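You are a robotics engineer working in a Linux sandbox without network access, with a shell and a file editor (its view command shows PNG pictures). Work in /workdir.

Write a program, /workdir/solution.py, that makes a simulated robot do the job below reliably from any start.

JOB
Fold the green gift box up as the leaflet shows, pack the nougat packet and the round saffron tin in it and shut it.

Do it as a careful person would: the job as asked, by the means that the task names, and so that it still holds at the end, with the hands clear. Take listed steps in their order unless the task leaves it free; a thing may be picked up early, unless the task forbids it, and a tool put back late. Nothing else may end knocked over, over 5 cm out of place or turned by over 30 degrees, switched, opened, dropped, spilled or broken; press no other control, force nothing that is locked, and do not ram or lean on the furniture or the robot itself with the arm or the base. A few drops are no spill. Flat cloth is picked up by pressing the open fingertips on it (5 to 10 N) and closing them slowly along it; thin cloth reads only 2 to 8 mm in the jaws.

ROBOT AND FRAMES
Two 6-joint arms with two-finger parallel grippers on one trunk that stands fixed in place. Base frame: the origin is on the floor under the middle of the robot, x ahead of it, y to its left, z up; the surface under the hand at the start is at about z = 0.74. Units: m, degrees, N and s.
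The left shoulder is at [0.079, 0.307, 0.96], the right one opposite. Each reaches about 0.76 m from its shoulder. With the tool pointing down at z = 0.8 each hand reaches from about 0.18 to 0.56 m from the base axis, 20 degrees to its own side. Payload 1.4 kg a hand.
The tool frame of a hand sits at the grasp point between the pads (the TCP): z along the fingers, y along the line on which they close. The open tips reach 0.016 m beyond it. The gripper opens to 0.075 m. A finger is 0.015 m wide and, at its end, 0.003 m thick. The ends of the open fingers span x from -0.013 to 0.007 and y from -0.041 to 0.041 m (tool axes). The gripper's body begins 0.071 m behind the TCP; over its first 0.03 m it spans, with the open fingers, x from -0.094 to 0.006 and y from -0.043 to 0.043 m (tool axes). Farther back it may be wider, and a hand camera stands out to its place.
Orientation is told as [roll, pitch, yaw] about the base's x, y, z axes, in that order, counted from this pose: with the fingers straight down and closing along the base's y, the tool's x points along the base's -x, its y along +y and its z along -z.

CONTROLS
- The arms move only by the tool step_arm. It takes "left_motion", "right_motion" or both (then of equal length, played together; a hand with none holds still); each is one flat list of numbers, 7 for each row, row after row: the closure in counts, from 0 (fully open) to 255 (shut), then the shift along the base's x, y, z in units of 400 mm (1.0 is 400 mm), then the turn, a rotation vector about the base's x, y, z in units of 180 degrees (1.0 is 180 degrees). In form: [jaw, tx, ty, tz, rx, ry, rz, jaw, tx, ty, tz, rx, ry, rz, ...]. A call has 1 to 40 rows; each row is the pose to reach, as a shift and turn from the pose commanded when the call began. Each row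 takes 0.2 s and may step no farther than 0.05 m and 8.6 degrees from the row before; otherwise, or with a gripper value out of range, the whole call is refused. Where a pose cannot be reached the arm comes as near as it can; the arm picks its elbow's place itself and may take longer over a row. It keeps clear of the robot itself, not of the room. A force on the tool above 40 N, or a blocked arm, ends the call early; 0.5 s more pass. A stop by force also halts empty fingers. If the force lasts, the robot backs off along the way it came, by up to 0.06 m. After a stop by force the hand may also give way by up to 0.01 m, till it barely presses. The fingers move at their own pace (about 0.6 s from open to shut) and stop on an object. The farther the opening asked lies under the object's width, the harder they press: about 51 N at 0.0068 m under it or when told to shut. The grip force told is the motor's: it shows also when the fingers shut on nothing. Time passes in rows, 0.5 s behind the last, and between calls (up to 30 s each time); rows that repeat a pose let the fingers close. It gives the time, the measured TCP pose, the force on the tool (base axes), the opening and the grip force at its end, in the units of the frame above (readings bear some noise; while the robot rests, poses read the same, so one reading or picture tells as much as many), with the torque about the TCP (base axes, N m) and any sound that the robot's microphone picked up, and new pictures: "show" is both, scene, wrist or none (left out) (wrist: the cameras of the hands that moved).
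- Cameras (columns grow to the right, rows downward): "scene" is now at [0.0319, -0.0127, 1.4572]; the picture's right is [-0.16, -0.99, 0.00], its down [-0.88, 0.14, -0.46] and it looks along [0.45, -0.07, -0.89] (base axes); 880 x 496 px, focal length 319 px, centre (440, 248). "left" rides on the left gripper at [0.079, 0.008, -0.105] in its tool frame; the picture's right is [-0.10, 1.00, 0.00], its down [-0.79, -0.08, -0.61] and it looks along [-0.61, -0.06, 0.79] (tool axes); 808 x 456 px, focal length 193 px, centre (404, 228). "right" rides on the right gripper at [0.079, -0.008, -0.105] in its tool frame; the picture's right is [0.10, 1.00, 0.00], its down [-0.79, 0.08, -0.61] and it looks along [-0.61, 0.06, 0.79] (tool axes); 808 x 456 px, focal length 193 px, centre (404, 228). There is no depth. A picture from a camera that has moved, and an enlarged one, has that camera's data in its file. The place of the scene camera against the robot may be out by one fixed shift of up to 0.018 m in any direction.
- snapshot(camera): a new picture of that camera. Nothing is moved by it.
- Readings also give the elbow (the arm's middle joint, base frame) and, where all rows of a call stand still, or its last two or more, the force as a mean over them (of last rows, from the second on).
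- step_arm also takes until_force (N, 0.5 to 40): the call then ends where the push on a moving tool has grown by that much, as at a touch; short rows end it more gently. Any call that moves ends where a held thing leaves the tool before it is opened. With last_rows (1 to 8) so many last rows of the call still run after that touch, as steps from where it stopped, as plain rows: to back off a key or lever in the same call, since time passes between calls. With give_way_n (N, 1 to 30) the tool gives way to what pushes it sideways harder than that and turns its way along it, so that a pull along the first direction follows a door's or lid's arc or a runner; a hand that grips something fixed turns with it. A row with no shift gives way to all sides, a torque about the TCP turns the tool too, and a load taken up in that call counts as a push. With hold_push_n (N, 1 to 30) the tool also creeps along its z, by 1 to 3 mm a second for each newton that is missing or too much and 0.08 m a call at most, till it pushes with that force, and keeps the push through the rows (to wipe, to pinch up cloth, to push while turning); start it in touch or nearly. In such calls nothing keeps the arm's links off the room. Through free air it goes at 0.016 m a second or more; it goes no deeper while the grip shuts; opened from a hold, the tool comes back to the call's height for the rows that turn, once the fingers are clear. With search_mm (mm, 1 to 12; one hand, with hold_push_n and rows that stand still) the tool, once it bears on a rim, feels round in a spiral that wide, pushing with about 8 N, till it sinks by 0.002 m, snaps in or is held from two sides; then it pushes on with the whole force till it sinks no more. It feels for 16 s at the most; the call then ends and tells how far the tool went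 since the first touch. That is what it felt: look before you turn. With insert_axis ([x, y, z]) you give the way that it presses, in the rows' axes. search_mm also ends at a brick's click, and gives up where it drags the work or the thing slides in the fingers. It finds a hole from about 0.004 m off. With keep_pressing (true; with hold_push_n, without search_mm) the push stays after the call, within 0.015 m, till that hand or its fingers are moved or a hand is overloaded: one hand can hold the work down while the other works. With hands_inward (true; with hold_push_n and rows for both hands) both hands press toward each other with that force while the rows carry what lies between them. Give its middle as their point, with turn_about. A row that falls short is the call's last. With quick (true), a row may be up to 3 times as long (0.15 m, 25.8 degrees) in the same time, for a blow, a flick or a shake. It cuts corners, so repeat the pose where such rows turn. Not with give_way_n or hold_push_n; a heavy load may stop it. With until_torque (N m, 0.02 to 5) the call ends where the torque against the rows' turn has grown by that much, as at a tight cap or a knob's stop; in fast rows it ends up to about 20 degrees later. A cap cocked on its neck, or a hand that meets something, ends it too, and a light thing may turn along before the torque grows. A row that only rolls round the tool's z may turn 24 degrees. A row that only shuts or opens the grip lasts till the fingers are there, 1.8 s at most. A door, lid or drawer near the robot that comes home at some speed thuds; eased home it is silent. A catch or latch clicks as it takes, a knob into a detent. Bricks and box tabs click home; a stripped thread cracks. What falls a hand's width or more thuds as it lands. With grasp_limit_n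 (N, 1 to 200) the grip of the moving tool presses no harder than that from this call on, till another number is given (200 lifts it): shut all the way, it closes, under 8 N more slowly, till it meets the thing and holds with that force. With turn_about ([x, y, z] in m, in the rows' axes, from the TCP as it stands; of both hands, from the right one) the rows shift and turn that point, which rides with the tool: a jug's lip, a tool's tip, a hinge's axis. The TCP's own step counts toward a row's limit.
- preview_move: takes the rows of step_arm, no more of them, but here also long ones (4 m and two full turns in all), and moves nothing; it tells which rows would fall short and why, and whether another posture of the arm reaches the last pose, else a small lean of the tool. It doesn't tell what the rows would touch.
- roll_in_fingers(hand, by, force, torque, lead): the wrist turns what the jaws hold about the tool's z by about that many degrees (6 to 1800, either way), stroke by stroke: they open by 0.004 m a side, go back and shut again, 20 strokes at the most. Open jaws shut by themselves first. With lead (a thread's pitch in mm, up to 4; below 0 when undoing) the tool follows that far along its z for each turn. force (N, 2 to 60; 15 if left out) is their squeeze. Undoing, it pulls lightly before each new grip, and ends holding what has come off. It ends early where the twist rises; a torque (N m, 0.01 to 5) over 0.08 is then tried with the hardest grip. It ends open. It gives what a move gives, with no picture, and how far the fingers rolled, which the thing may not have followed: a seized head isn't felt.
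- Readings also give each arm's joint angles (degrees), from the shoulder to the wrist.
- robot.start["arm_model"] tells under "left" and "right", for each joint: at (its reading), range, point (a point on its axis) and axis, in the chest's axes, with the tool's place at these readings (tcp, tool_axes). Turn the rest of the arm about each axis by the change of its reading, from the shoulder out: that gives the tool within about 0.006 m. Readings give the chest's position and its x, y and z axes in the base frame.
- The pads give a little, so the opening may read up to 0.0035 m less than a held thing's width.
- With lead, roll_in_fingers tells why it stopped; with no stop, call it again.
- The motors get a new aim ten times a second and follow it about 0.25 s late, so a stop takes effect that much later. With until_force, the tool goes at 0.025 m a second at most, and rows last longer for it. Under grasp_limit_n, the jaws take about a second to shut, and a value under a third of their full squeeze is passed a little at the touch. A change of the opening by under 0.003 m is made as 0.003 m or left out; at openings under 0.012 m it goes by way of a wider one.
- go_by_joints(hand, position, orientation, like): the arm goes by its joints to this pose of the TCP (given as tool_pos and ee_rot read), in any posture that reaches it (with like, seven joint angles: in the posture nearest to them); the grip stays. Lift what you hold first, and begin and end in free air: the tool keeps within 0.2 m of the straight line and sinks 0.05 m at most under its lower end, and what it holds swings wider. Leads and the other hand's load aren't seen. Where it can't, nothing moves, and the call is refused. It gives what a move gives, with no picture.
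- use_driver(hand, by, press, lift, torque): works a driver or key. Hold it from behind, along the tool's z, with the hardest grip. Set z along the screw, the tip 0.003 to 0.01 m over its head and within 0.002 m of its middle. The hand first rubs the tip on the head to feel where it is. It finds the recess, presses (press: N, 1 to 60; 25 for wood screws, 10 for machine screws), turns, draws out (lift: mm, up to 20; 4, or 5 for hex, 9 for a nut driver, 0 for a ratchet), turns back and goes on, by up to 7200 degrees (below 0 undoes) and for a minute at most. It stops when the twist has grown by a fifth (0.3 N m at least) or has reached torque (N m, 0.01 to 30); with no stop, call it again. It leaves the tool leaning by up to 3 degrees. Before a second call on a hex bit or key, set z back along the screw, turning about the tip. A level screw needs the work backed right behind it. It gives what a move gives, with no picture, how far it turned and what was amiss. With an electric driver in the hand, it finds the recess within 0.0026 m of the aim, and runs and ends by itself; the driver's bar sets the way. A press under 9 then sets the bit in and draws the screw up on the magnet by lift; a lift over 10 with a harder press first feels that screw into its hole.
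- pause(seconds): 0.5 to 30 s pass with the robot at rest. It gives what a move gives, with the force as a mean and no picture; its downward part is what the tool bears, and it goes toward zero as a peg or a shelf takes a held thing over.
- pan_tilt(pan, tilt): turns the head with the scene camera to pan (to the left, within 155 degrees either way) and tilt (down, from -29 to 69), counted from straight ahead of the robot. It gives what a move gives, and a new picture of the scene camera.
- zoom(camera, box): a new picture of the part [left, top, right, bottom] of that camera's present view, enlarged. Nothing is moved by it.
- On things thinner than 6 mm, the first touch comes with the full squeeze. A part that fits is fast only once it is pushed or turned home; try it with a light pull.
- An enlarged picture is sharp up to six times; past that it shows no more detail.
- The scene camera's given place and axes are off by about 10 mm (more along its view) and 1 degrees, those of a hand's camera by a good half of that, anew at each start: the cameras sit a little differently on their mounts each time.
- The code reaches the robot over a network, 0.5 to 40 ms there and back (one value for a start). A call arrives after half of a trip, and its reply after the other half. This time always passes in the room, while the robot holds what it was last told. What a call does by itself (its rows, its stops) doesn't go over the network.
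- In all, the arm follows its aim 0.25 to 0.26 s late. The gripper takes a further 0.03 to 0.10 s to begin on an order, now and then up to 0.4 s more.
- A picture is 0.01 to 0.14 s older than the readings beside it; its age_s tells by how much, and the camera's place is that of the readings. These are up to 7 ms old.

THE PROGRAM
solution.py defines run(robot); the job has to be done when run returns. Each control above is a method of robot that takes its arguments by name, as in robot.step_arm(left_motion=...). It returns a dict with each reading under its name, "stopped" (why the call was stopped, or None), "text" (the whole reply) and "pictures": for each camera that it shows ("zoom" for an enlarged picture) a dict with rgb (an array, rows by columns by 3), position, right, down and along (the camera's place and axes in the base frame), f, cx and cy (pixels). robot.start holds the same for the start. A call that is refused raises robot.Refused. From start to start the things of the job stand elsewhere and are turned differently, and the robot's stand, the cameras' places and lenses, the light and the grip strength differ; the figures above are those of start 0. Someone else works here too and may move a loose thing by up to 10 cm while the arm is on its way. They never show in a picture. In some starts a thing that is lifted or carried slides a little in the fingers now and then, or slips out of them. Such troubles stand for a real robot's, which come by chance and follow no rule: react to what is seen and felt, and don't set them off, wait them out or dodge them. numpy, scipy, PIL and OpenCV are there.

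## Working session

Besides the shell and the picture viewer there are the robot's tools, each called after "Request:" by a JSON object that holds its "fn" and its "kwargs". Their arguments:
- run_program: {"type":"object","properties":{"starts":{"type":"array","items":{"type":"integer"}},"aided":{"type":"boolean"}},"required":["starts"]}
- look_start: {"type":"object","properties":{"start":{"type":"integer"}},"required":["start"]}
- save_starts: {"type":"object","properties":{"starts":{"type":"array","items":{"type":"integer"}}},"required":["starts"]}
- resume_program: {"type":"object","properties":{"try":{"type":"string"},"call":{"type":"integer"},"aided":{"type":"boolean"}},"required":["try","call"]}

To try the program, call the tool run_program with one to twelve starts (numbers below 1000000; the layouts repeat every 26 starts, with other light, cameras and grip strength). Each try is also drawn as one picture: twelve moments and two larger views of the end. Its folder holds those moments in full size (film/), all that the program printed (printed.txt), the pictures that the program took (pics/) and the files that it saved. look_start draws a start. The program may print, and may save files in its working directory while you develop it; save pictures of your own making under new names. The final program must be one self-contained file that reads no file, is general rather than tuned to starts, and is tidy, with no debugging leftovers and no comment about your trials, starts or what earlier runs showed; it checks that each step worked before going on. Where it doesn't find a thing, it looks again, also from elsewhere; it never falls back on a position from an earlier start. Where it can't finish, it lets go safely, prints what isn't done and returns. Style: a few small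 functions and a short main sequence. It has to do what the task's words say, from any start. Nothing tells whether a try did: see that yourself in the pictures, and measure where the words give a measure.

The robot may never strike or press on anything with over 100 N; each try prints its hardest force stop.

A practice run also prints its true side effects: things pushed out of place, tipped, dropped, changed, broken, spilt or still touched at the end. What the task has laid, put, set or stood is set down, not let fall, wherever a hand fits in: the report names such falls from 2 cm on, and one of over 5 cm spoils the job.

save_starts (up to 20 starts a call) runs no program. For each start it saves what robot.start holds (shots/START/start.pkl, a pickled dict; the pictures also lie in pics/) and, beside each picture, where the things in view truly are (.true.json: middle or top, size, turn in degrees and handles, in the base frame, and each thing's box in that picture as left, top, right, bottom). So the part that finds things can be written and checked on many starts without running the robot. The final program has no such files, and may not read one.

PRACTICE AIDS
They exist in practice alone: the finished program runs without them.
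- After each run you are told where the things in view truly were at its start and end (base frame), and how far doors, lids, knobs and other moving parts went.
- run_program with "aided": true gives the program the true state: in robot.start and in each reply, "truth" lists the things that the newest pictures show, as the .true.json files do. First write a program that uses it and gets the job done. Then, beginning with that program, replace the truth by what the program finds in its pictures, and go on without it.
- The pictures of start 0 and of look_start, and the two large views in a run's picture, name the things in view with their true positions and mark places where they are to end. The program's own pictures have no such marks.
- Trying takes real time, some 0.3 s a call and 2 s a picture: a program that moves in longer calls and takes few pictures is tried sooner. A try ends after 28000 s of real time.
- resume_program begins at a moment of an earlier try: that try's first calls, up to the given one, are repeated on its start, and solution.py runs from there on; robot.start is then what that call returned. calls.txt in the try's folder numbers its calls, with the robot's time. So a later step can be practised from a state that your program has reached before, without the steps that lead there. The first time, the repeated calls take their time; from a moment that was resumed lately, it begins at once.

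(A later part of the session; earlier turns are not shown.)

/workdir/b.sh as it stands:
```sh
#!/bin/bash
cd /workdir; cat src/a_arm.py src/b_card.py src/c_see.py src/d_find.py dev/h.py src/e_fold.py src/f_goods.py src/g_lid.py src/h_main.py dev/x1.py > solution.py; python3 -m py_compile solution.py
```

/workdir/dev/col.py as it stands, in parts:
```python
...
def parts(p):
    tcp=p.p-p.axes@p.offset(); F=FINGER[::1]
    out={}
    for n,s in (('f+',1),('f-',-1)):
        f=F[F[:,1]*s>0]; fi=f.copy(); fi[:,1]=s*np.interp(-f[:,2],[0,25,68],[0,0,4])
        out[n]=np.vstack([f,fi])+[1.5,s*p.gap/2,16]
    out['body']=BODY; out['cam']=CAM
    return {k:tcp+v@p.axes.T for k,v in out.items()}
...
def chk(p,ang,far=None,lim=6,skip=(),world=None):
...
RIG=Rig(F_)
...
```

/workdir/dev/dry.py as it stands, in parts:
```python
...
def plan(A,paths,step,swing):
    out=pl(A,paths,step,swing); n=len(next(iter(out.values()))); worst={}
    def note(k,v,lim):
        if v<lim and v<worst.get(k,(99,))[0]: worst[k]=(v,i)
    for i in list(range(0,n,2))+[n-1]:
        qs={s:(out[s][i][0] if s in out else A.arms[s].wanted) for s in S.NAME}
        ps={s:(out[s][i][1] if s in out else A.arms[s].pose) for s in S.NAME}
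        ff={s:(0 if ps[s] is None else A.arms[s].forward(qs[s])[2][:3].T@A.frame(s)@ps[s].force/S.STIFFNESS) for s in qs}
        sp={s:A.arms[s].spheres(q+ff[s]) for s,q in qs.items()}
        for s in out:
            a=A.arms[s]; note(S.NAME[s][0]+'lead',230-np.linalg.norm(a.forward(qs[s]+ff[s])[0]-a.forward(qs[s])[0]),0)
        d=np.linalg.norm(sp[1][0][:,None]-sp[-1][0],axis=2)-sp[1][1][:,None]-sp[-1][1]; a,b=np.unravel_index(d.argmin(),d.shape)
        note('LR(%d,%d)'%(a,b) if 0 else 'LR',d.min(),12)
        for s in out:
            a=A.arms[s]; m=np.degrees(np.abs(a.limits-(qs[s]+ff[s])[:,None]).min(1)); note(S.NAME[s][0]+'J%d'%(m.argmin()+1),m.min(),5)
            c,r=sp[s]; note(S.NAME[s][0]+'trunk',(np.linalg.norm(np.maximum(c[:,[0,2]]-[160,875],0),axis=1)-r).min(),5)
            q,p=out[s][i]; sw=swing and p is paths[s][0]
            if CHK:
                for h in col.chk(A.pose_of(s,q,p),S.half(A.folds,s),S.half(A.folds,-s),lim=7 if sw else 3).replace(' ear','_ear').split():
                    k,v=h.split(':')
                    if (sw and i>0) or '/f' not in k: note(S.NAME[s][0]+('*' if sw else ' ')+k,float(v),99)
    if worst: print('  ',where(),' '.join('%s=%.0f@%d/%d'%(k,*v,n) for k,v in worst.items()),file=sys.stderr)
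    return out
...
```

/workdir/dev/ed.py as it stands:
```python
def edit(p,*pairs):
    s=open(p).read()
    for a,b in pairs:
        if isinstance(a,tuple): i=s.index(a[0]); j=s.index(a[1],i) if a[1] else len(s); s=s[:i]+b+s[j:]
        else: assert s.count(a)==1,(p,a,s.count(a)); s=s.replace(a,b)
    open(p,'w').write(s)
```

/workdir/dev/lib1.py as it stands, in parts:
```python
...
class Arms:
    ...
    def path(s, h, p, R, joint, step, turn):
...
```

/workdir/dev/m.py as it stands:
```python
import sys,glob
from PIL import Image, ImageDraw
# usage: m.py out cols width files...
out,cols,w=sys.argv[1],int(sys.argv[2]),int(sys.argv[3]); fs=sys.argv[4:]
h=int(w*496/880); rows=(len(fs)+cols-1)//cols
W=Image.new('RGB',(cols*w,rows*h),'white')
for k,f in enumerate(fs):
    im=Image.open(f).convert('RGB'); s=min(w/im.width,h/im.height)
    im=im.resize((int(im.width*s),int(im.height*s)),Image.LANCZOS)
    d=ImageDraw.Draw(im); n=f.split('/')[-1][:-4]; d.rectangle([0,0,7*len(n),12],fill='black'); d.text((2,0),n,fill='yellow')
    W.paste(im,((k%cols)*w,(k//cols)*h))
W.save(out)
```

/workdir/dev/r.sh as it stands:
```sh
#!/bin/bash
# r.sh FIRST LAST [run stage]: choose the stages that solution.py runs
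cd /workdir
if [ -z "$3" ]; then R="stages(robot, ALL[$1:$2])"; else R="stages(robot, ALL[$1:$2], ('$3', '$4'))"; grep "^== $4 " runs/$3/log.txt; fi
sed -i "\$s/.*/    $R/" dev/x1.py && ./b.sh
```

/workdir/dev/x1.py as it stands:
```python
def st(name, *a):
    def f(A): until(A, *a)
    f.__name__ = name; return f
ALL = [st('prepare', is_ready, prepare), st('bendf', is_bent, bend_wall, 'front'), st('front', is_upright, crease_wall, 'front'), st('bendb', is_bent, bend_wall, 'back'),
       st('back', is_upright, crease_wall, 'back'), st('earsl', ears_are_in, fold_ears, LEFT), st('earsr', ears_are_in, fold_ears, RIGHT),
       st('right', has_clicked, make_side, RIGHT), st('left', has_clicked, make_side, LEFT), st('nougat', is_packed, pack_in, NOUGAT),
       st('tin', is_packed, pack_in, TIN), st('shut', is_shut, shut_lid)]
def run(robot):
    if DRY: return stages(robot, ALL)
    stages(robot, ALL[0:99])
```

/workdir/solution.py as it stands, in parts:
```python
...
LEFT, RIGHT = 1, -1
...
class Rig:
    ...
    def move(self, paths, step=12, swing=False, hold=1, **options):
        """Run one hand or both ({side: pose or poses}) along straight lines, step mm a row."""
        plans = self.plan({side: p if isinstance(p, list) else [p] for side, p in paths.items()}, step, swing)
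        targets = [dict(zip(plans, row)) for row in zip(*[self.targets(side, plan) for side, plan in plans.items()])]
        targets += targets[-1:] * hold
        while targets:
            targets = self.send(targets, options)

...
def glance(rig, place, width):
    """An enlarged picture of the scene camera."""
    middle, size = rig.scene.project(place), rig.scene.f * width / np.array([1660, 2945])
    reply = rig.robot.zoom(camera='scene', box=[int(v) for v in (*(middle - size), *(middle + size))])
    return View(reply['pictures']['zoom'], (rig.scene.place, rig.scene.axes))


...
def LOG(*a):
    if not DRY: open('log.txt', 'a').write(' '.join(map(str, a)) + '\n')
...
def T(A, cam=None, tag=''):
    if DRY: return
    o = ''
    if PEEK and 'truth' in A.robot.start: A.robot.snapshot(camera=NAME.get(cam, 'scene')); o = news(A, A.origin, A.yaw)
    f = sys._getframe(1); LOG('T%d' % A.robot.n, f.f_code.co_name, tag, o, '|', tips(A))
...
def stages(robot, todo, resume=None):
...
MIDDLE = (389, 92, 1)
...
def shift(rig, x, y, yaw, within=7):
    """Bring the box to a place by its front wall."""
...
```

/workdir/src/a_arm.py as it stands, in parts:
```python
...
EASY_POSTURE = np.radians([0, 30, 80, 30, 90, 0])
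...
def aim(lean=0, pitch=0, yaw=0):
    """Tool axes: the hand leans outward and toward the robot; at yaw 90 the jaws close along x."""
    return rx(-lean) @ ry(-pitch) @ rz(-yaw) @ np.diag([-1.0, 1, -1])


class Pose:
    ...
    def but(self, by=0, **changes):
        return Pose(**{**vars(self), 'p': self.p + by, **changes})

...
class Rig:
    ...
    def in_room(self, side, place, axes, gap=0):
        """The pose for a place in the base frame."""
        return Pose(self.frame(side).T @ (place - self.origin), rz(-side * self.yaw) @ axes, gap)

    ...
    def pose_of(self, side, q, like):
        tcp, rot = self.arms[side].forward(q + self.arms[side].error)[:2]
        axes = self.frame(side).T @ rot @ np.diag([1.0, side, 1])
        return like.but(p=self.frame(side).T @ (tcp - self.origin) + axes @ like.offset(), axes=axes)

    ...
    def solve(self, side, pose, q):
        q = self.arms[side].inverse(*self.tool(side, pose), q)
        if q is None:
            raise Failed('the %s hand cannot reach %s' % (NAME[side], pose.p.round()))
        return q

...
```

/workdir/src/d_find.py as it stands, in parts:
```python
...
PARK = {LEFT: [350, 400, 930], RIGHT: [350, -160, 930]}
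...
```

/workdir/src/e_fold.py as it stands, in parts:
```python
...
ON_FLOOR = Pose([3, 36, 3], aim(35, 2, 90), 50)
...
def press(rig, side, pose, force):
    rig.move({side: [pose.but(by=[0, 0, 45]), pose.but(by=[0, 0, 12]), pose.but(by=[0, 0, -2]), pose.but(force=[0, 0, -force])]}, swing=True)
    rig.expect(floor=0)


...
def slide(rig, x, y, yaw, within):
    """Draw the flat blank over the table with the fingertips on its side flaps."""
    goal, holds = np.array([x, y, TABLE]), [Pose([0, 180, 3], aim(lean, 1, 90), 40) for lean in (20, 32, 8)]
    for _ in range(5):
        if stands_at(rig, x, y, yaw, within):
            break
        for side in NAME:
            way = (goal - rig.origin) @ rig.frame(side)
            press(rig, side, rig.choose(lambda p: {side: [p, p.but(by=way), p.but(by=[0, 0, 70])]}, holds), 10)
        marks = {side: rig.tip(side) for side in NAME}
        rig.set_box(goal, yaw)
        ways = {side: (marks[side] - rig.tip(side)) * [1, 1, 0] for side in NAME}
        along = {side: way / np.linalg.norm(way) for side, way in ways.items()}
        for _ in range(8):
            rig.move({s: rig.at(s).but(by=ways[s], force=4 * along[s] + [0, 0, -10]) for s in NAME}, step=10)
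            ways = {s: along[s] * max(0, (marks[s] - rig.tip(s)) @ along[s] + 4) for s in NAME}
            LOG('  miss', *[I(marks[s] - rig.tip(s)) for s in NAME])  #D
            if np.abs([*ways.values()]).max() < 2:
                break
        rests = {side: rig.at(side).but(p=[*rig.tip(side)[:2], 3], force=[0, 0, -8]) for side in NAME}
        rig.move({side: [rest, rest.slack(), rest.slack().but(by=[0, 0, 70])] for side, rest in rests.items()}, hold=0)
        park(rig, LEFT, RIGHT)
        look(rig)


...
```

```bash
cd /workdir; cat > /tmp/t.py <<'EOF'
import sys; sys.path.insert(0,'/workdir/dev')
from col import *
up=dict(front=89,back=89,lid=-19,outer=90,top=81,inner=99); up.update({'front ear':90,'back ear':90})
flat=dict(front=89,back=89,lid=-19); flat.update({'front ear':82,'back ear':82})
print(ON_FLOOR.axes)
for z in (45,30,12,0,-2): print(z, chk(ON_FLOOR.but(by=[0,0,z]),up,flat,lim=25))
P=parts(ON_FLOOR)
for k,v in P.items(): print(k, v.min(0), v.max(0))
EOF
python3 /tmp/t.py; ls runs/124_start22/film
```

```text
[[-0.   1.   0. ]
 [ 0.8  0.  -0.6]
 [-0.6  0.  -0.8]]
45 back/f+:22 lid/f+:16 wing/f+:16 front/f-:24
30 back/f+:14 lid/f+:11 back ear/f+:23 outer/f+:24 top/f+:18 inner/f+:18 wing/f+:11 front/f-:15 front ear/f-:23 outer/f-:24 top/f-:18 inner/f-:18 lid/body:24 wing/body:23
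12 table/f+:13 floor/f+:10 back/f+:6 lid/f+:5 back ear/f+:12 outer/f+:14 top/f+:7 inner/f+:7 wing/f+:5 table/f-:11 floor/f-:8 front/f-:6 front ear/f-:12 outer/f-:14 top/f-:7 inner/f-:7 front/body:22 back/body:25 lid/body:18 front ear/body:22 back ear/body:25 outer/body:21 top/body:19 inner/body:19 wing/body:17
0 table/f+:1 floor/f+:-1 back/f+:3 lid/f+:5 back ear/f+:8 outer/f+:11 top/f+:6 inner/f+:4 wing/f+:8 table/f-:-1 floor/f-:-1 front/f-:4 front ear/f-:10 outer/f-:13 top/f-:9 inner/f-:6 front/body:13 back/body:15 lid/body:14 front ear/body:10 back ear/body:13 outer/body:9 top/body:7 inner/body:8 wing/body:13
-2 table/f+:-1 floor/f+:-1 back/f+:3 lid/f+:6 back ear/f+:8 outer/f+:11 top/f+:8 inner/f+:4 wing/f+:9 table/f-:-3 floor/f-:-1 front/f-:4 front ear/f-:10 outer/f-:13 top/f-:10 inner/f-:6 front/body:11 back/body:13 lid/body:13 front ear/body:8 back ear/body:11 outer/body:7 top/body:6 inner/body:6 wing/body:12
f+ [27.1 -1.6  0.6] [ 53.4  80.3 112.9]
f- [-52.1  -2.8  -0.9] [-22.   78.6 111.3]
body [-48.1   6.7  70.3] [ 46.9 143.8 216.7]
cam [-24.3 115.4  34.5] [ 21.4 196.9 131.9]
00_0s.png
01_45s.png
02_70s.png
03_112s.png
04_148s.png
05_212s.png
06_263s.png
07_366s.png
08_457s.png
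09_630s.png
10_737s.png
11_848s.png
```

```bash
cd /workdir; dev/r.sh 8 9 124_start22 right; cat >> solution.py <<'EOF'
def probe(rig):
    shift(rig, *MIDDLE)
    rig.move({RIGHT: ON_FLOOR.but(by=[0, 0, 45])}, swing=True); T(rig, RIGHT); glance(rig, rig.origin + [0, -60, 30], 500)
    for z in (30, 20, 12, 7, 2, -2):
        rig.move({RIGHT: ON_FLOOR.but(by=[0, 0, z])}); T(rig, RIGHT, str(z)); LOG(rig.reply['right_ft_force']); glance(rig, rig.origin + [0, -60, 30], 500)
    for f in (5, 10, 17):
        rig.move({RIGHT: ON_FLOOR.but(force=[0, 0, -f])}); T(rig, RIGHT, 'f%d' % f); LOG(rig.reply['right_ft_force']); glance(rig, rig.origin + [0, -60, 30], 500)
def run(robot): stages(robot, [probe], ('124_start22', 'right'))
EOF
grep -h "^res" runs/12[34]_*/log.txt | grep " 26$"; grep -h "^cal" runs/12[34]_*/log.txt | awk 'NR%4==3||NR%4==0'
```

```text
== right 289 1107s
res [0.9 0.8 1.1 0.7 0.9 0.8] 2.7 26
res [1.  0.8 1.  0.7 0.9 0.8] 2.7 26
res [1.  1.  1.  0.6 0.9 0.9] 2.9 26
res [1.  1.  1.2 0.9 0.8 1.1] 3.8 26
res [1.  1.1 1.1 0.6 0.7 0.8] 3.0 26
res [0.9 1.  1.2 0.6 1.  0.6] 3.6 26
res [1.1 0.9 0.9 0.6 0.8 0.9] 2.9 26
res [1.4 1.  1.4 0.6 1.  1.1] 4.0 26
res [1.1 1.  1.1 0.7 0.8 1.2] 3.4 26
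res [1.  1.  1.2 0.9 0.8 1.1] 3.6 26
cal left [ 0.2 -0.  -0.3 -0.2 -2.   0.1] [ 0.1 -3.2 -7.8] [-0.4  0.2  0.1]
cal right [-0.6 -0.3  1.1  0.7  2.7  0.9] [-5.9  0.1  0.7] [-0.3 -0.1  0. ]
cal left [-1.2 -0.  -0.5 -1.3 -2.1  0.8] [2.1 1.4 2.4] [-0.3 -0.5 -0.1]
cal right [ 0.5 -0.3  0.5 -2.9  1.6 -5.4] [ 4.5  2.7 -6.8] [ 0.7 -0.1 -0.3]
cal left [ 0.4 -0.   0.2  1.6  0.7 -0.3] [-0.9  4.3  1. ] [-0.6 -0.3 -0.1]
cal right [-0.2  0.   0.7  1.8  0.2 -2.5] [ 2.3  4.8 -8.1] [-0.4  0.6 -0.2]
cal left [-1.5 -0.2  0.3  0.8  0.   0.1] [-2.8  1.4  1.1] [-0.1 -0.2 -0. ]
cal right [ 1.2 -0.2  0.6 -2.2  0.5  0.3] [ 6.5 -2.6 -2.3] [0.8 0.4 0.1]
cal left [-0.2 -0.4  0.6  1.9  0.5 -3.2] [ 2.8 -4.5  8.7] [-0.5  0.9  0.3]
cal right [-0.5 -0.2  1.4  1.3 -1.9 -2.6] [ 7.1 -2.2 -3.7] [-0.3 -0.1 -0.1]
cal left [ 1.9 -0.8  0.2 -5.4 -2.5 -0.7] [ 3.5  3.1 -4.5] [-0.   0.  -0.1]
cal right [-4.  -0.6  1.5  1.8 -0.7  2.7] [ 4.8 -3.3 -4.1] [-0.2 -0.5  0.2]
cal left [-1.  -0.1  0.6  3.5  0.7  1.6] [-7.6 -4.3  8.4] [-0.4 -0.2  0. ]
cal right [ 1.2 -0.2  0.4  1.4  1.7 -1.3] [ 2.4 -0.1  1.9] [ 0.1  0.2 -0.1]
cal left [-0.6 -0.2  0.1 -0.  -1.7 -1.2] [-0.6 -0.9  6.4] [-0.2  0.6  0.1]
cal right [ 0.1 -0.4  0.9  0.3  1.9  2.1] [-3.7  0.  -4.6] [0.3 0.  0.1]
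cal left [ 0.6  0.2 -0.3  2.1  0.3  0.6] [ 1.8  4.8 -7.8] [-0.1 -0.3 -0.1]
cal right [-1.1 -0.4  1.7  2.8 -0.   1.8] [ 4.8 -0.6 -6.8] [-0.2 -0.4  0.1]
cal left [-0.2 -0.1  0.4  2.2  0.9  1.5] [ 5.8 -5.4 -1. ] [ 0.4 -0.3  0.1]
cal right [ 0.6 -0.3  1.1  1.2  1.6 -0.2] [-4.8  0.7 -3.4] [-0.5  0.1 -0. ]
cal left [-0.2 -0.3  0.5  1.9  0.5 -3.2] [ 2.8 -4.5  8.6] [-0.5  0.9  0.3]
cal right [-0.6 -0.2  1.3  1.3 -1.9 -2.6] [ 7.2 -2.2 -3.6] [-0.3 -0.2 -0.1]
```

Request:
{"fn": "resume_program", "kwargs": {"try": "124_start22", "call": 289, "aided": true}}

```text
start 22: the program ran to its end; ended at 742 s after 39 calls; force stops 0; side effects: gift box is still touched; gift box front is still touched; gift box right inner is still touched; gift box does not stay where it was left; picture: runs/125_start22/film.png
truly, at the start (base frame, m): green gift box middle [0.345, 0.2, 0.741], turned -90.0 degrees; nougat packet middle [0.361, -0.256, 0.756], turned -163.0 degrees; green gift box inside top [0.349, 0.2, 0.743], turned -90.0 degrees; round saffron tin middle [0.334, -0.167, 0.756], turned -163.0 degrees; sweets board middle [0.347, -0.21, 0.744], turned -163.0 degrees; green gift box front wall middle [0.259, 0.2, 0.741], turned to 0.0 degrees (shut 90.0, open 0.0); green gift box right front ear middle [0.26, 0.085, 0.741], turned to -0.0 degrees (shut 90.0, open 0.0); green gift box right inner wall middle [0.345, 0.012, 0.741], turned to 0.0 degrees (shut 90.0, open 0.0); green gift box right outer wall middle [0.345, 0.077, 0.741], turned to -0.0 degrees (shut 90.0, open 0.0); green gift box right wall top middle [0.345, 0.044, 0.741], turned to 0.0 degrees (shut 90.0, open 0.0); green gift box back wall middle [0.431, 0.2, 0.741], turned to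 -0.0 degrees (shut 90.0, open 0.0); green gift box right back ear middle [0.43, 0.085, 0.741], turned to 0.0 degrees (shut 90.0, open 0.0); green gift box left front ear middle [0.26, 0.315, 0.741], turned to -0.0 degrees (shut 90.0, open 0.0); green gift box left outer wall middle [0.345, 0.323, 0.741], turned to -0.0 degrees (shut 90.0, open 0.0); green gift box left back ear middle [0.43, 0.315, 0.741], turned to 0.0 degrees (shut 90.0, open 0.0); green gift box left wall top middle [0.345, 0.356, 0.741], turned to 0.0 degrees (shut 90.0, open 0.0)
truly, at the end (base frame, m): green gift box middle [0.396, 0.106, 0.746], turned -91.0 degrees; nougat packet middle [0.361, -0.256, 0.756], turned -163.0 degrees; green gift box inside top [0.4, 0.106, 0.747], turned -91.0 degrees; round saffron tin middle [0.334, -0.167, 0.756], turned -163.0 degrees; green gift box right inner wall middle [0.393, 0.019, 0.774], turned to 96.4 degrees (shut 90.0, open 0.0); green gift box right outer wall middle [0.393, 0.012, 0.773], turned to 89.6 degrees (shut 90.0, open 0.0); green gift box right front ear middle [0.361, 0.016, 0.771], turned to 89.5 degrees (shut 90.0, open 0.0); green gift box right back ear middle [0.426, 0.015, 0.773], turned to 89.5 degrees (shut 90.0, open 0.0); green gift box right wall top middle [0.392, 0.014, 0.803], turned to 82.8 degrees (shut 90.0, open 0.0); green gift box front wall middle [0.338, 0.106, 0.773], turned to 89.3 degrees (shut 90.0, open 0.0); green gift box back wall middle [0.452, 0.104, 0.777], turned to 88.3 degrees (shut 90.0, open 0.0); green gift box lid middle [0.47, 0.102, 0.859], turned to -19.4 degrees (shut 90.0, open 0.0); green gift box right lid wing middle [0.47, -0.002, 0.856], turned to -4.1 degrees (shut 90.0, open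 0.0); green gift box left front ear middle [0.364, 0.2, 0.776], turned to 81.4 degrees (shut 90.0, open 0.0); green gift box left back ear middle [0.429, 0.198, 0.778], turned to 82.0 degrees (shut 90.0, open 0.0); green gift box left outer wall middle [0.398, 0.229, 0.749], turned to 0.5 degrees (shut 90.0, open 0.0)
truly, parts that move: green gift box front wall turns from 90 (shut) to 0 (open) degrees: 0 at the start, 0 to 158.2 on the way, 89.3 at the end; green gift box right front ear turns from 90 (shut) to 0 (open) degrees: -0 at the start, -69.1 to 155.5 on the way, 89.5 at the end; green gift box right inner wall turns from 90 (shut) to 0 (open) degrees: 0 at the start, 0 to 109.4 on the way, 96.4 at the end; green gift box right outer wall turns from 90 (shut) to 0 (open) degrees: -0 at the start, -1.1 to 90.4 on the way, 89.6 at the end; green gift box right wall top turns from 90 (shut) to 0 (open) degrees: 0 at the start, -0.1 to 93.1 on the way, 82.8 at the end; green gift box back wall turns from 90 (shut) to 0 (open) degrees: -0 at the start, -0 to 162.2 on the way, 88.3 at the end; green gift box right back ear turns from 90 (shut) to 0 (open) degrees: 0 at the start, -77.9 to 156.4 on the way, 89.5 at the end; green gift box left front ear turns from 90 (shut) to 0 (open) degrees: -0 at the start, -69.1 to 156.5 on the way, 81.4 at the end
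done
```

```bash
cd /workdir; cat runs/125_start22/log.txt; ls runs/125_start22/pics | grep png | tail -20 | tr '\n' ' '; python3 dev/m.py /tmp/a.png 2 800 $(ls runs/125_start22/pics/*_right.png | sed -n '3p;6p') $(ls runs/125_start22/pics/*_zoom.png | tail -8 | sed -n '1p;4p;6p;8p')
```

```text
L290 stages n296 moved(0,0)0 Lbe=82 Lfe=82 Rfe=90 Riw=99 Row=90 Rtp=80 Rwg=-4 box(0,2,0)-0 | 
L298 withdraw n274 moved(-1,2)1 Rbe=90 box(1,3,0)0 | 
T300 probe  BW=88 FW=90 LID=-19 box(9,52,0)5 | r(11,-6,15) w50 F7
T303 probe 30 box(9,52,1)5 | r(9,-14,18) w50 F5
[-1.0, 0.1, 5.4]
T306 probe 20 box(9,52,1)5 | r(9,-18,22) w50 F5
[0.2, 1.1, 5.3]
T309 probe 12 box(10,17,4)-3 tilt 2 | r(-3,-7,1) w50 F2
[-0.7, -0.3, 2.0]
T312 probe 7 box(10,15,0)-3 | r(-3,-6,6) w50 F4
[0.0, -0.4, 4.0]
T315 probe 2 box(9,14,1)-3 | r(-3,-7,8) w50 F5
[-0.5, -1.2, 4.6]
T318 probe -2 box(9,14,1)-3 | r(-2,-8,10) w50 F5
[-1.6, -0.5, 5.2]
T321 probe f5 box(8,14,5)-2 tilt 2 | r(-4,-6,8) w50 F6
[1.2, 2.0, 5.8]
T324 probe f10 box(7,13,5)-2 tilt 3 | r(-7,-3,5) w50 F9
[1.1, 1.6, 8.6]
T327 probe f17 box(8,12,5)-3 tilt 2 | r(-8,-1,3) w49 F15
[1.6, 3.2, 14.6]
== probe 328 47s
349_right.png 350_zoom.png 352_right.png 353_zoom.png 355_right.png 356_zoom.png 358_right.png 359_zoom.png 361_right.png 362_zoom.png 364_right.png 365_zoom.png 368_right.png 369_zoom.png 371_right.png 372_zoom.png 374_right.png 375_zoom.png 377_right.png 378_zoom.png 
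```

View /tmp/a.png

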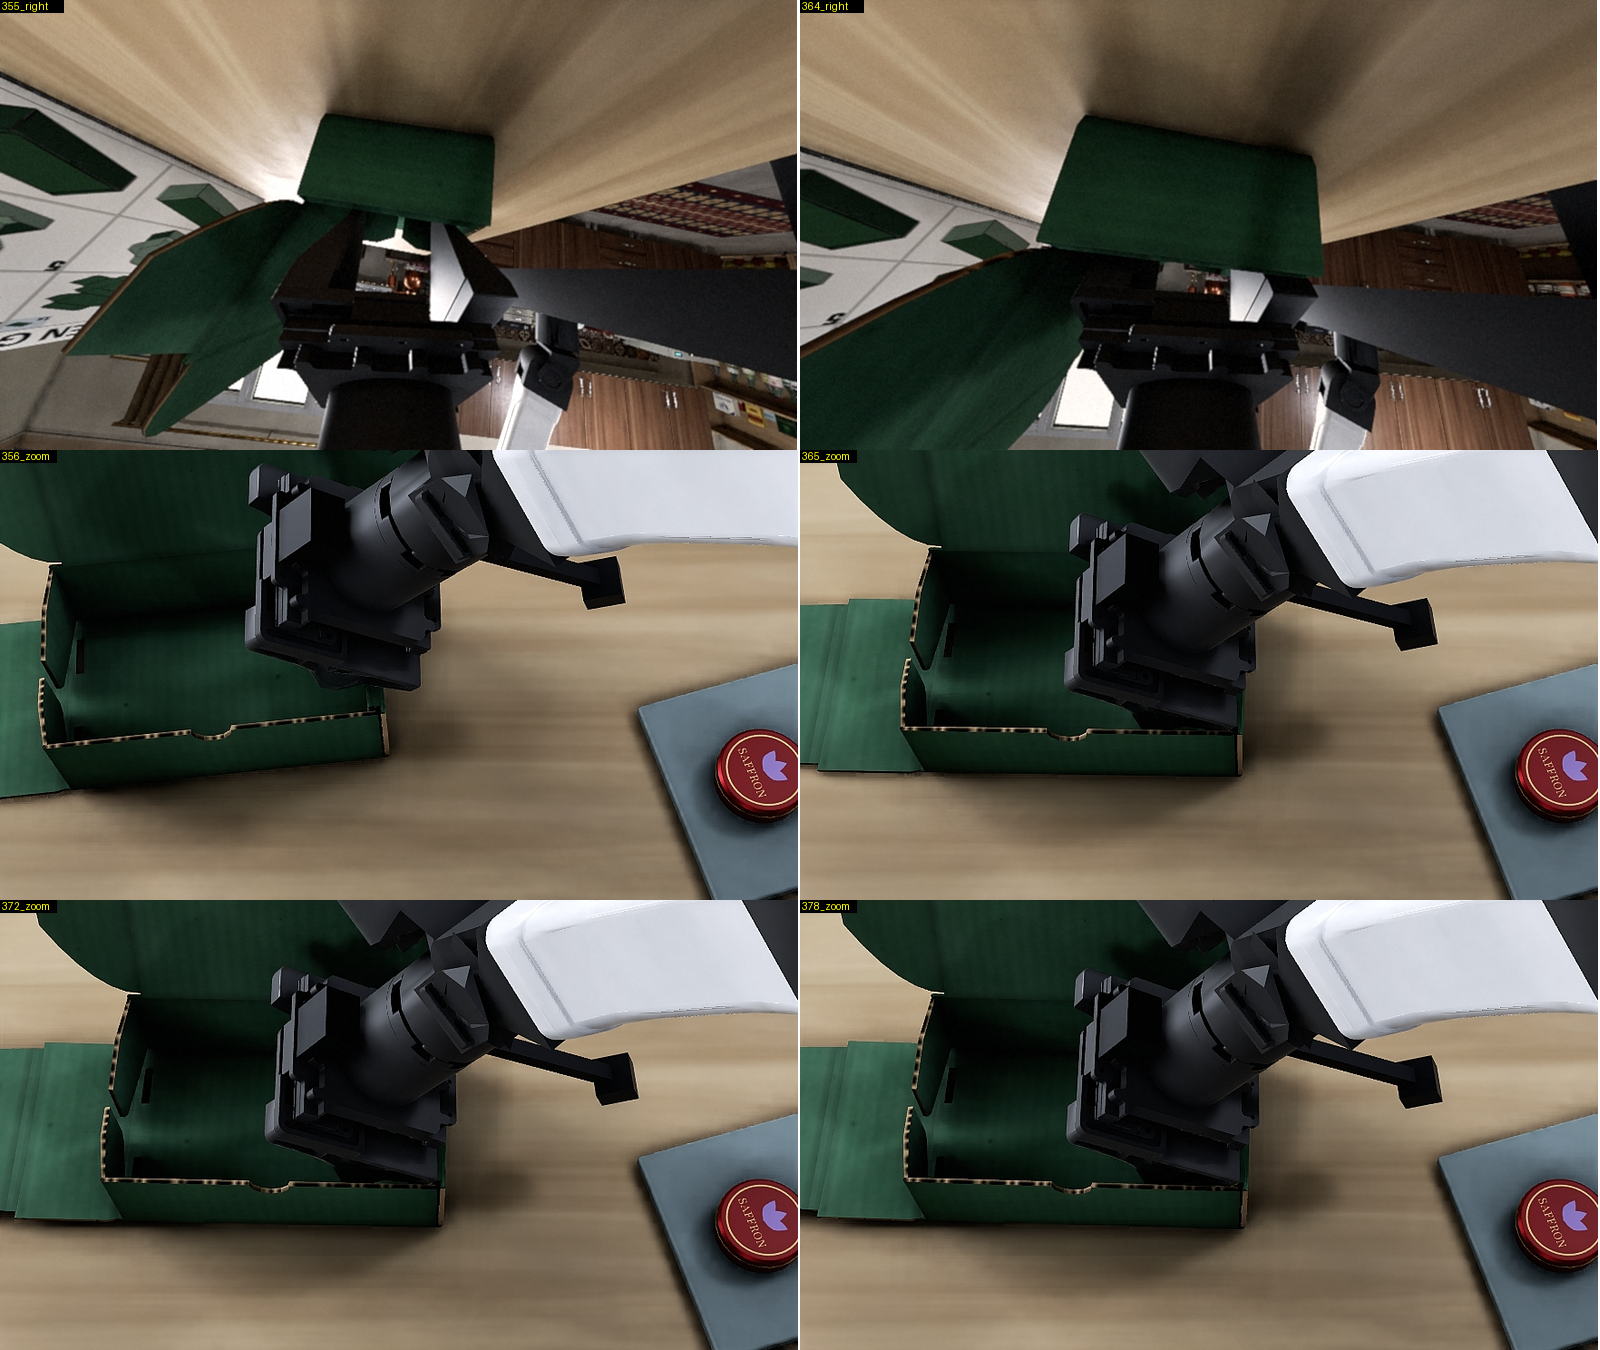

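```bash
cd /workdir; dev/r.sh 0 99; cat > /tmp/t.py <<'EOF'
import sys; sys.path.insert(0,'/workdir/dev')
from col import *
A=RIG; A.origin=np.array([388,94,740.]); A.yaw=1
up=dict(front=89,back=89,lid=-19,outer=90,top=81,inner=99); up.update({'front ear':90,'back ear':90})
a=A.arms[-1]; p=A.in_room(-1,PARK[-1],aim(20,10,20),10); a.wanted=A.solve(-1,p,EASY_POSTURE); a.pose=p
for h in (45,75):
  print(h)
  for q,pp in A.plan({-1:[ON_FLOOR.but(by=[0,0,h])]},12,True)[-1][6::2]:
    P=A.pose_of(-1,q,pp); print(P.p.round(),np.degrees(q).round(),chk(P,up,lim=20))
EOF
python3 /tmp/t.py; sed -i 's/lim=7 if sw else 3/lim=float(os.environ.get("SW",7)) if sw else 3/' dev/dry.py
```

```text
45
[  8. 122. 106.] [ 33.  27. 100.  30.  69. -27.] 
[ 9. 79. 78.] [ 37.  34.  98.  24.  67. -35.] back ear/f+:14 outer/f+:11 top/f+:10 inner/f+:11 outer/f-:20 top/f-:15 inner/f-:15
[ 3. 36. 48.] [ 42.  40.  95.  19.  66. -43.] lid/f+:16 wing/f+:16
75
[  5. 124. 124.] [ 33.  25.  98.  34.  69. -27.] 
[  7.  81. 102.] [ 37.  31.  96.  29.  67. -35.] 
[ 3. 36. 78.] [ 42.  37.  93.  24.  66. -43.] 
```

```bash
cd /workdir; python3 - <<'EOF'
import sys; sys.path.insert(0,'/workdir/dev')
from ed import edit
edit('src/e_fold.py',("[pose.but(by=[0, 0, 45]), pose.but(by=[0, 0, 12]), pose.but(by=[0, 0, -2]), pose.but(force=[0, 0, -force])]","[pose.but(by=[0, 0, z]) for z in (78, 12, -2)] + [pose.but(force=[0, 0, -force])]"),
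("p.but(by=[0, 0, 70])]}, holds)","p.but(by=[0, 0, 78])]}, holds)"))
edit('dev/dry.py',("    for i in list(range(0,n,2))+[n-1]:","    for i in list(range(0,n,1 if swing else 2))+[n-1]:"),("sw=swing and p is paths[s][0]","sw=swing and p is paths[s][0]\n            if os.environ.get('SW') and not sw: continue"))
EOF
./b.sh; SW=20 python3 dev/dry.py 345,200 2>&1 | cut -c1-330
```

```text
[345.0, 200.0, 740.0]
   cal:43<prepare:1374 lJ4=3@17/18
   crease_back:919<crease_wall:890 lJ6=5@28/35
   crease_back:934<crease_wall:890 r*table/cam=2@4/27 r*wing/f+=20@1/27
   press:726<hold_down:732 r*wing/f+=14@8/27 r*lid/f+=18@9/27 r*tuck/body=19@9/27
   fold_ear:996<fold_ears:1010 lJ4=4@10/17
   click_side:1086<make_side:1103 rtrunk=5@5/6
   let_go:750<withdraw:759 rtrunk=1@5/6
   fold_wings:1289<shut_lid:1342 l*wing/f-=16@27/35
   flatten_wing:1268<fold_wings:1300 l*wing/f+=19@1/10 l*wing/f-=20@1/10
   withdraw:761<until:1390 rJ6=4@3/4
ok
```

```bash
cd /workdir; sed -n '/== left/,/== nougat/p' runs/124_start9/log.txt | cut -c1-150; sed -n '/== prepare/,/== bendf/p' runs/124_start9/log.txt | cut -c1-200; ls runs/124_start9/pics/*_right.png | awk -F/ '{print $4}' | awk -F_ '$1>440 && $1<520' | tr '\n' ' '; grep -c "left the tool" runs/12[234]*/log.txt
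```

```text
== left 353 1345s
S355 nou 1.31 (318,-224,762) -36 true-seen (8,3,3) -37.0 0
S357 nou 1.21 (311,-220,765) -36 true-seen (15,-1,0) -37.0 0
S358 nou 1.17 (311,-221,765) -36 true-seen (15,0,0) -37.0 0
T361 pick  box(9,-2,0)0 | 
T363 pack_in  box(9,-2,0)0 | 
T365 pack_in  box(9,-2,0)0 | r(-7,3,-8) w51 F3
T367 pack_in  box(9,-2,0)0 | r(-6,4,-6) w51 F3
T369 pack_in  box(9,-2,0)0 | r(-7,4,-9) w51 F5
T371 pack_in  box(9,-2,0)0 | r(-10,7,-14) w51 F3
T373 pack_in  box(11,-2,0)0 | r(-9,2,-6) w51 F6
T375 pack_in  box(13,-1,0)0 | r(-11,0,1) w51 F9
T378 pack_in  box(14,-1,0)0 | r(-3,3,-6) w60 F5
L383 withdraw n269 moved(5,1)-0 box(9,-2,0)0 | 
S385 nou 1.33 (408,127,762) 4 true-seen (9,-2,-2) 4.0 0
== nougat 385 1412s
== prepare 64 245s
L66 hold_down n313 moved(0,0)0 box(9,-3,0)0 | l(-7,2,1) w58 F17
T70 pry up Rfe=5 box(9,-3,0)0 | l(-7,2,1) w58 F18 r(1,-3,-9) w71 F6
T72 pry top Rfe=26 box(9,-3,0)0 | l(-6,2,1) w58 F18 r(-1,9,-15) w71 F5
L74 pry n263 moved(0,0)-0 Rfe=8 box(9,-3,0)0 | l(-6,2,1) w58 F16 r(-4,3,-2) w40 F8
  !75 ['stopped in row 4 (right hand): the force on the tool passed its limit at 40 N (the readings are from after the stop); the commanded pose is now the measured o
TROUBLE a move ended early: stopped in row 4 (right hand): the force on the tool passed its limit at 40 N (the reading ['bend_wall:855', 'pry:839', 'move:272', 'send:256']
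L83 withdraw n348 moved(0,0)0 box(9,-3,1)0 | 
  measured 0 {'front': 0} [None]
RETRY bend_wall front
L85 hold_down n311 moved(0,0)-0 box(9,-3,0)0 | l(-9,4,0) w58 F20
T89 pry up Rfe=17 box(9,-3,0)0 | l(-9,4,0) w58 F20 r(-1,-5,-5) w70 F6
T91 pry top Rfe=40 box(9,-3,0)0 | l(-9,4,0) w58 F19 r(-2,2,-11) w70 F5
L93 pry n261 moved(0,0)-0 Rfe=17 box(9,-3,0)0 | l(-8,3,0) w58 F18 r(-4,2,-2) w40 F7
T97 bend_wall  Rfe=41 box(9,-3,0)0 | l(-9,4,0) w58 F20 r(-5,2,0) w2 F2
T99 bend_wall  FW=48 box(9,-3,0)0 | l(-9,4,0) w58 F20 r(-5,1,3) w2 F5
L111 withdraw n349 moved(0,0)0 Rfe=8 box(10,-3,0)0 | 
  measured 0 {'front': 12} [47.6]
== bendf 111 388s
448_right.png 451_right.png 454_right.png 457_right.png 467_right.png 470_right.png 472_right.png 475_right.png 478_right.png 487_right.png 491_right.png 493_right.png 495_right.png 497_right.png 499_right.png 501_right.png 503_right.png 505_right.png 508_right.png runs/122_start0/log.txt:1
runs/122_start10/log.txt:4
runs/122_start23/log.txt:0
runs/122_start5/log.txt:1
runs/122_start8/log.txt:0
runs/123_start0/log.txt:0
runs/123_start15/log.txt:2
runs/123_start21/log.txt:0
runs/123_start23/log.txt:0
runs/123_start9/log.txt:0
runs/124_start1/log.txt:2
runs/124_start12/log.txt:0
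runs/124_start22/log.txt:1
runs/124_start25/log.txt:2
runs/124_start3/log.txt:1
runs/124_start9/log.txt:4
```

```bash
cd /workdir; P=runs/124_start9/pics; python3 - <<'EOF'
import cv2,numpy as np
ims=[]
for n in (451,454,470,472,475,491,493,495):
    im=cv2.imread('/workdir/runs/124_start9/pics/%d_right.png'%n)[130:330,290:530]; im=cv2.resize(im,None,fx=1.6,fy=1.6); cv2.putText(im,str(n),(3,15),0,.5,(0,255,255)); ims.append(im)
cv2.imwrite('/tmp/a.png',np.vstack([np.hstack(ims[:4]),np.hstack(ims[4:])]))
EOF
grep -H -B1 -A2 "left the tool" runs/12[234]*/log.txt | grep -v start9 | cut -c6-150
```

```text
122_start0/log.txt-T318 roll_side  Liw=62 box(0,8,0)1 | l(-3,-2,0) w22 F8 r(-7,0,0) w49 F14
122_start0/log.txt:  !319 ['heard: click, click', 'stopped in row 9 (left hand): the held thing left the tool; the commanded pose is now the meas
122_start0/log.txt-T322 roll_side  Liw=100 Ltp=80 box(0,10,0)0 | l(-3,2,0) w10 F7 r(-7,0,-1) w49 F15
122_start0/log.txt-L332 withdraw n281 moved(1,1)0 box(0,8,0)1 | 

122_start10/log.txt-T272 roll_side  Riw=85 Rtp=78 box(3,4,0)1 | l(-7,2,1) w50 F15 r(1,0,0) w22 F3
122_start10/log.txt:  !273 ['stopped in row 8 (right hand): the held thing left the tool; the commanded pose is now the measured one']
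122_start10/log.txt-T276 roll_side  Riw=111 Rtp=70 box(3,3,0)1 | l(-8,3,0) w50 F16 r(0,3,3) w10 F6
122_start10/log.txt-  !282 ['heard: click, click']

122_start10/log.txt-T317 roll_side  Liw=60 box(2,5,0)1 | l(-5,-3,-3) w25 F3 r(-10,4,2) w50 F17
122_start10/log.txt:  !318 ['heard: click, click', 'stopped in row 9 (left hand): the held thing left the tool; the commanded pose is now the mea
122_start10/log.txt-T321 roll_side  Liw=99 Ltp=81 box(3,6,0)1 | l(-2,0,0) w9 F6 r(-11,3,1) w50 F17
122_start10/log.txt-L331 withdraw n244 moved(1,4)-2 box(2,4,0)1 | 

122_start10/log.txt-T447 fold_tuck  TK=118 box(2,8,0)3 | l(2,7,-9) w45 F7 r(-4,0,-3) w4 F6
122_start10/log.txt:  !448 ['stopped in row 7 (left hand): the held thing left the tool; the commanded pose is now the measured one']
122_start10/log.txt-T450 fold_tuck  box(3,8,0)2 | l(-1,5,-5) w38 F2 r(-2,2,-3) w4 F3
122_start10/log.txt:  !453 ['stopped in row 15 (left hand): the held thing left the tool; the commanded pose is now the measured one']
122_start10/log.txt-T455 shut_lid  LID=80 Rwg=103 TK=98 box(-1,12,0)4 | l(-12,2,-11) w38 F3 r(-2,1,-3) w48 F3
122_start10/log.txt-T457 shut_lid  LID=82 box(-3,13,0)5 | l(-9,9,-11) w66 F2 r(-2,1,-3) w48 F2

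122_start5/log.txt-T513 fold_tuck  TK=85 box(7,3,0)1 | l(-7,4,-6) w48 F7 r(-2,-2,0) w5 F5
122_start5/log.txt:  !514 ['stopped in row 3 (left hand): the held thing left the tool; the commanded pose is now the measured one']
122_start5/log.txt-T516 fold_tuck  TK=119 box(7,4,1)0 | l(3,4,-9) w47 F7 r(-2,-2,1) w5 F7
122_start5/log.txt-T518 fold_tuck  TK=125 box(8,4,0)0 | l(1,2,-6) w38 F2 r(0,-1,0) w5 F3

123_start15/log.txt-T265 roll_side  Riw=69 box(-9,1,0)-1 | l(-7,3,2) w50 F18 r(1,-1,1) w23 F5
123_start15/log.txt:  !266 ['stopped in row 9 (right hand): the held thing left the tool; the commanded pose is now the measured one']
123_start15/log.txt-T269 roll_side  Riw=103 Rtp=78 box(-9,1,0)-1 | l(-7,3,3) w50 F17 r(2,2,8) w10 F8
123_start15/log.txt-  !274 ['heard: click, click']

123_start15/log.txt-T309 roll_side  Liw=59 box(-10,2,0)0 | l(-5,-3,2) w23 F9 r(-3,5,2) w50 F14
123_start15/log.txt:  !310 ['stopped in row 9 (left hand): the held thing left the tool; the commanded pose is now the measured one']
123_start15/log.txt-  !312 ['heard: click, click']
123_start15/log.txt-T313 roll_side  Liw=100 Ltp=80 box(-10,2,0)-1 | l(0,1,2) w10 F10 r(-3,5,1) w50 F15

124_start1/log.txt-T269 roll_side  Riw=65 box(-14,16,0)4 | l(-7,1,1) w49 F16 r(1,-2,1) w24 F3
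124_start1/log.txt:  !270 ['stopped in row 9 (right hand): the held thing left the tool; the commanded pose is now the measured one']
124_start1/log.txt-  !271 ['heard: click, click']
124_start1/log.txt-T273 roll_side  FW=87 Riw=100 Rtp=81 box(-14,15,0)4 | l(-8,1,2) w49 F16 r(1,3,5) w10 F7

124_start1/log.txt-T449 fold_tuck  TK=85 box(-12,20,0)4 | l(-5,5,-5) w48 F6 r(-2,2,-4) w4 F5
124_start1/log.txt:  !450 ['stopped in row 3 (left hand): the held thing left the tool; the commanded pose is now the measured one']
124_start1/log.txt-T452 fold_tuck  TK=122 box(-12,20,0)4 | l(6,5,-9) w46 F7 r(-3,1,-3) w4 F7
124_start1/log.txt-T454 fold_tuck  box(-13,22,0)4 | l(1,6,-5) w38 F3 r(0,2,-2) w4 F4

124_start22/log.txt-T273 roll_side  Riw=66 box(0,2,0)0 | l(-7,1,1) w50 F15 r(1,-2,1) w23 F4
124_start22/log.txt:  !274 ['stopped in row 9 (right hand): the held thing left the tool; the commanded pose is now the measured one']
124_start22/log.txt-T277 roll_side  Riw=106 Rtp=74 | l(-7,2,1) w50 F15 r(3,3,5) w9 F8
124_start22/log.txt-  !283 ['heard: click, click']

124_start25/log.txt-T301 roll_side  Riw=62 box(9,5,0)1 | l(-8,0,2) w50 F16 r(2,-3,3) w24 F4
124_start25/log.txt:  !302 ['stopped in row 8 (right hand): the held thing left the tool; the commanded pose is now the measured one']
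124_start25/log.txt-T305 roll_side  Riw=111 Rtp=69 box(9,4,0)1 | l(-8,0,2) w50 F16 r(2,2,9) w10 F10
124_start25/log.txt-  !311 ['heard: click, click']

124_start25/log.txt-T481 fold_tuck  box(10,8,0)1 | l(-1,4,-5) w38 F2 r(0,3,-3) w4 F3
124_start25/log.txt:  !484 ['stopped in row 15 (left hand): the held thing left the tool; the commanded pose is now the measured one']
124_start25/log.txt-T486 shut_lid  LID=82 Rwg=103 TK=97 box(8,12,0)3 | l(-12,4,-11) w38 F6 r(-8,3,-6) w49 F2
124_start25/log.txt-T488 shut_lid  LID=83 box(5,12,0)3 | l(-8,8,-10) w66 F2 r(-9,3,-6) w49 F3

124_start3/log.txt-T274 roll_side  Riw=70 box(10,-2,0)-1 | l(-7,2,1) w50 F16 r(1,-1,-2) w22 F5
124_start3/log.txt:  !275 ['stopped in row 9 (right hand): the held thing left the tool; the commanded pose is now the measured one']
124_start3/log.txt-T278 roll_side  Riw=111 Rtp=69 box(10,-2,0)-1 | l(-7,1,1) w50 F16 r(1,1,7) w10 F9
124_start3/log.txt-  !284 ['heard: click, click']
```

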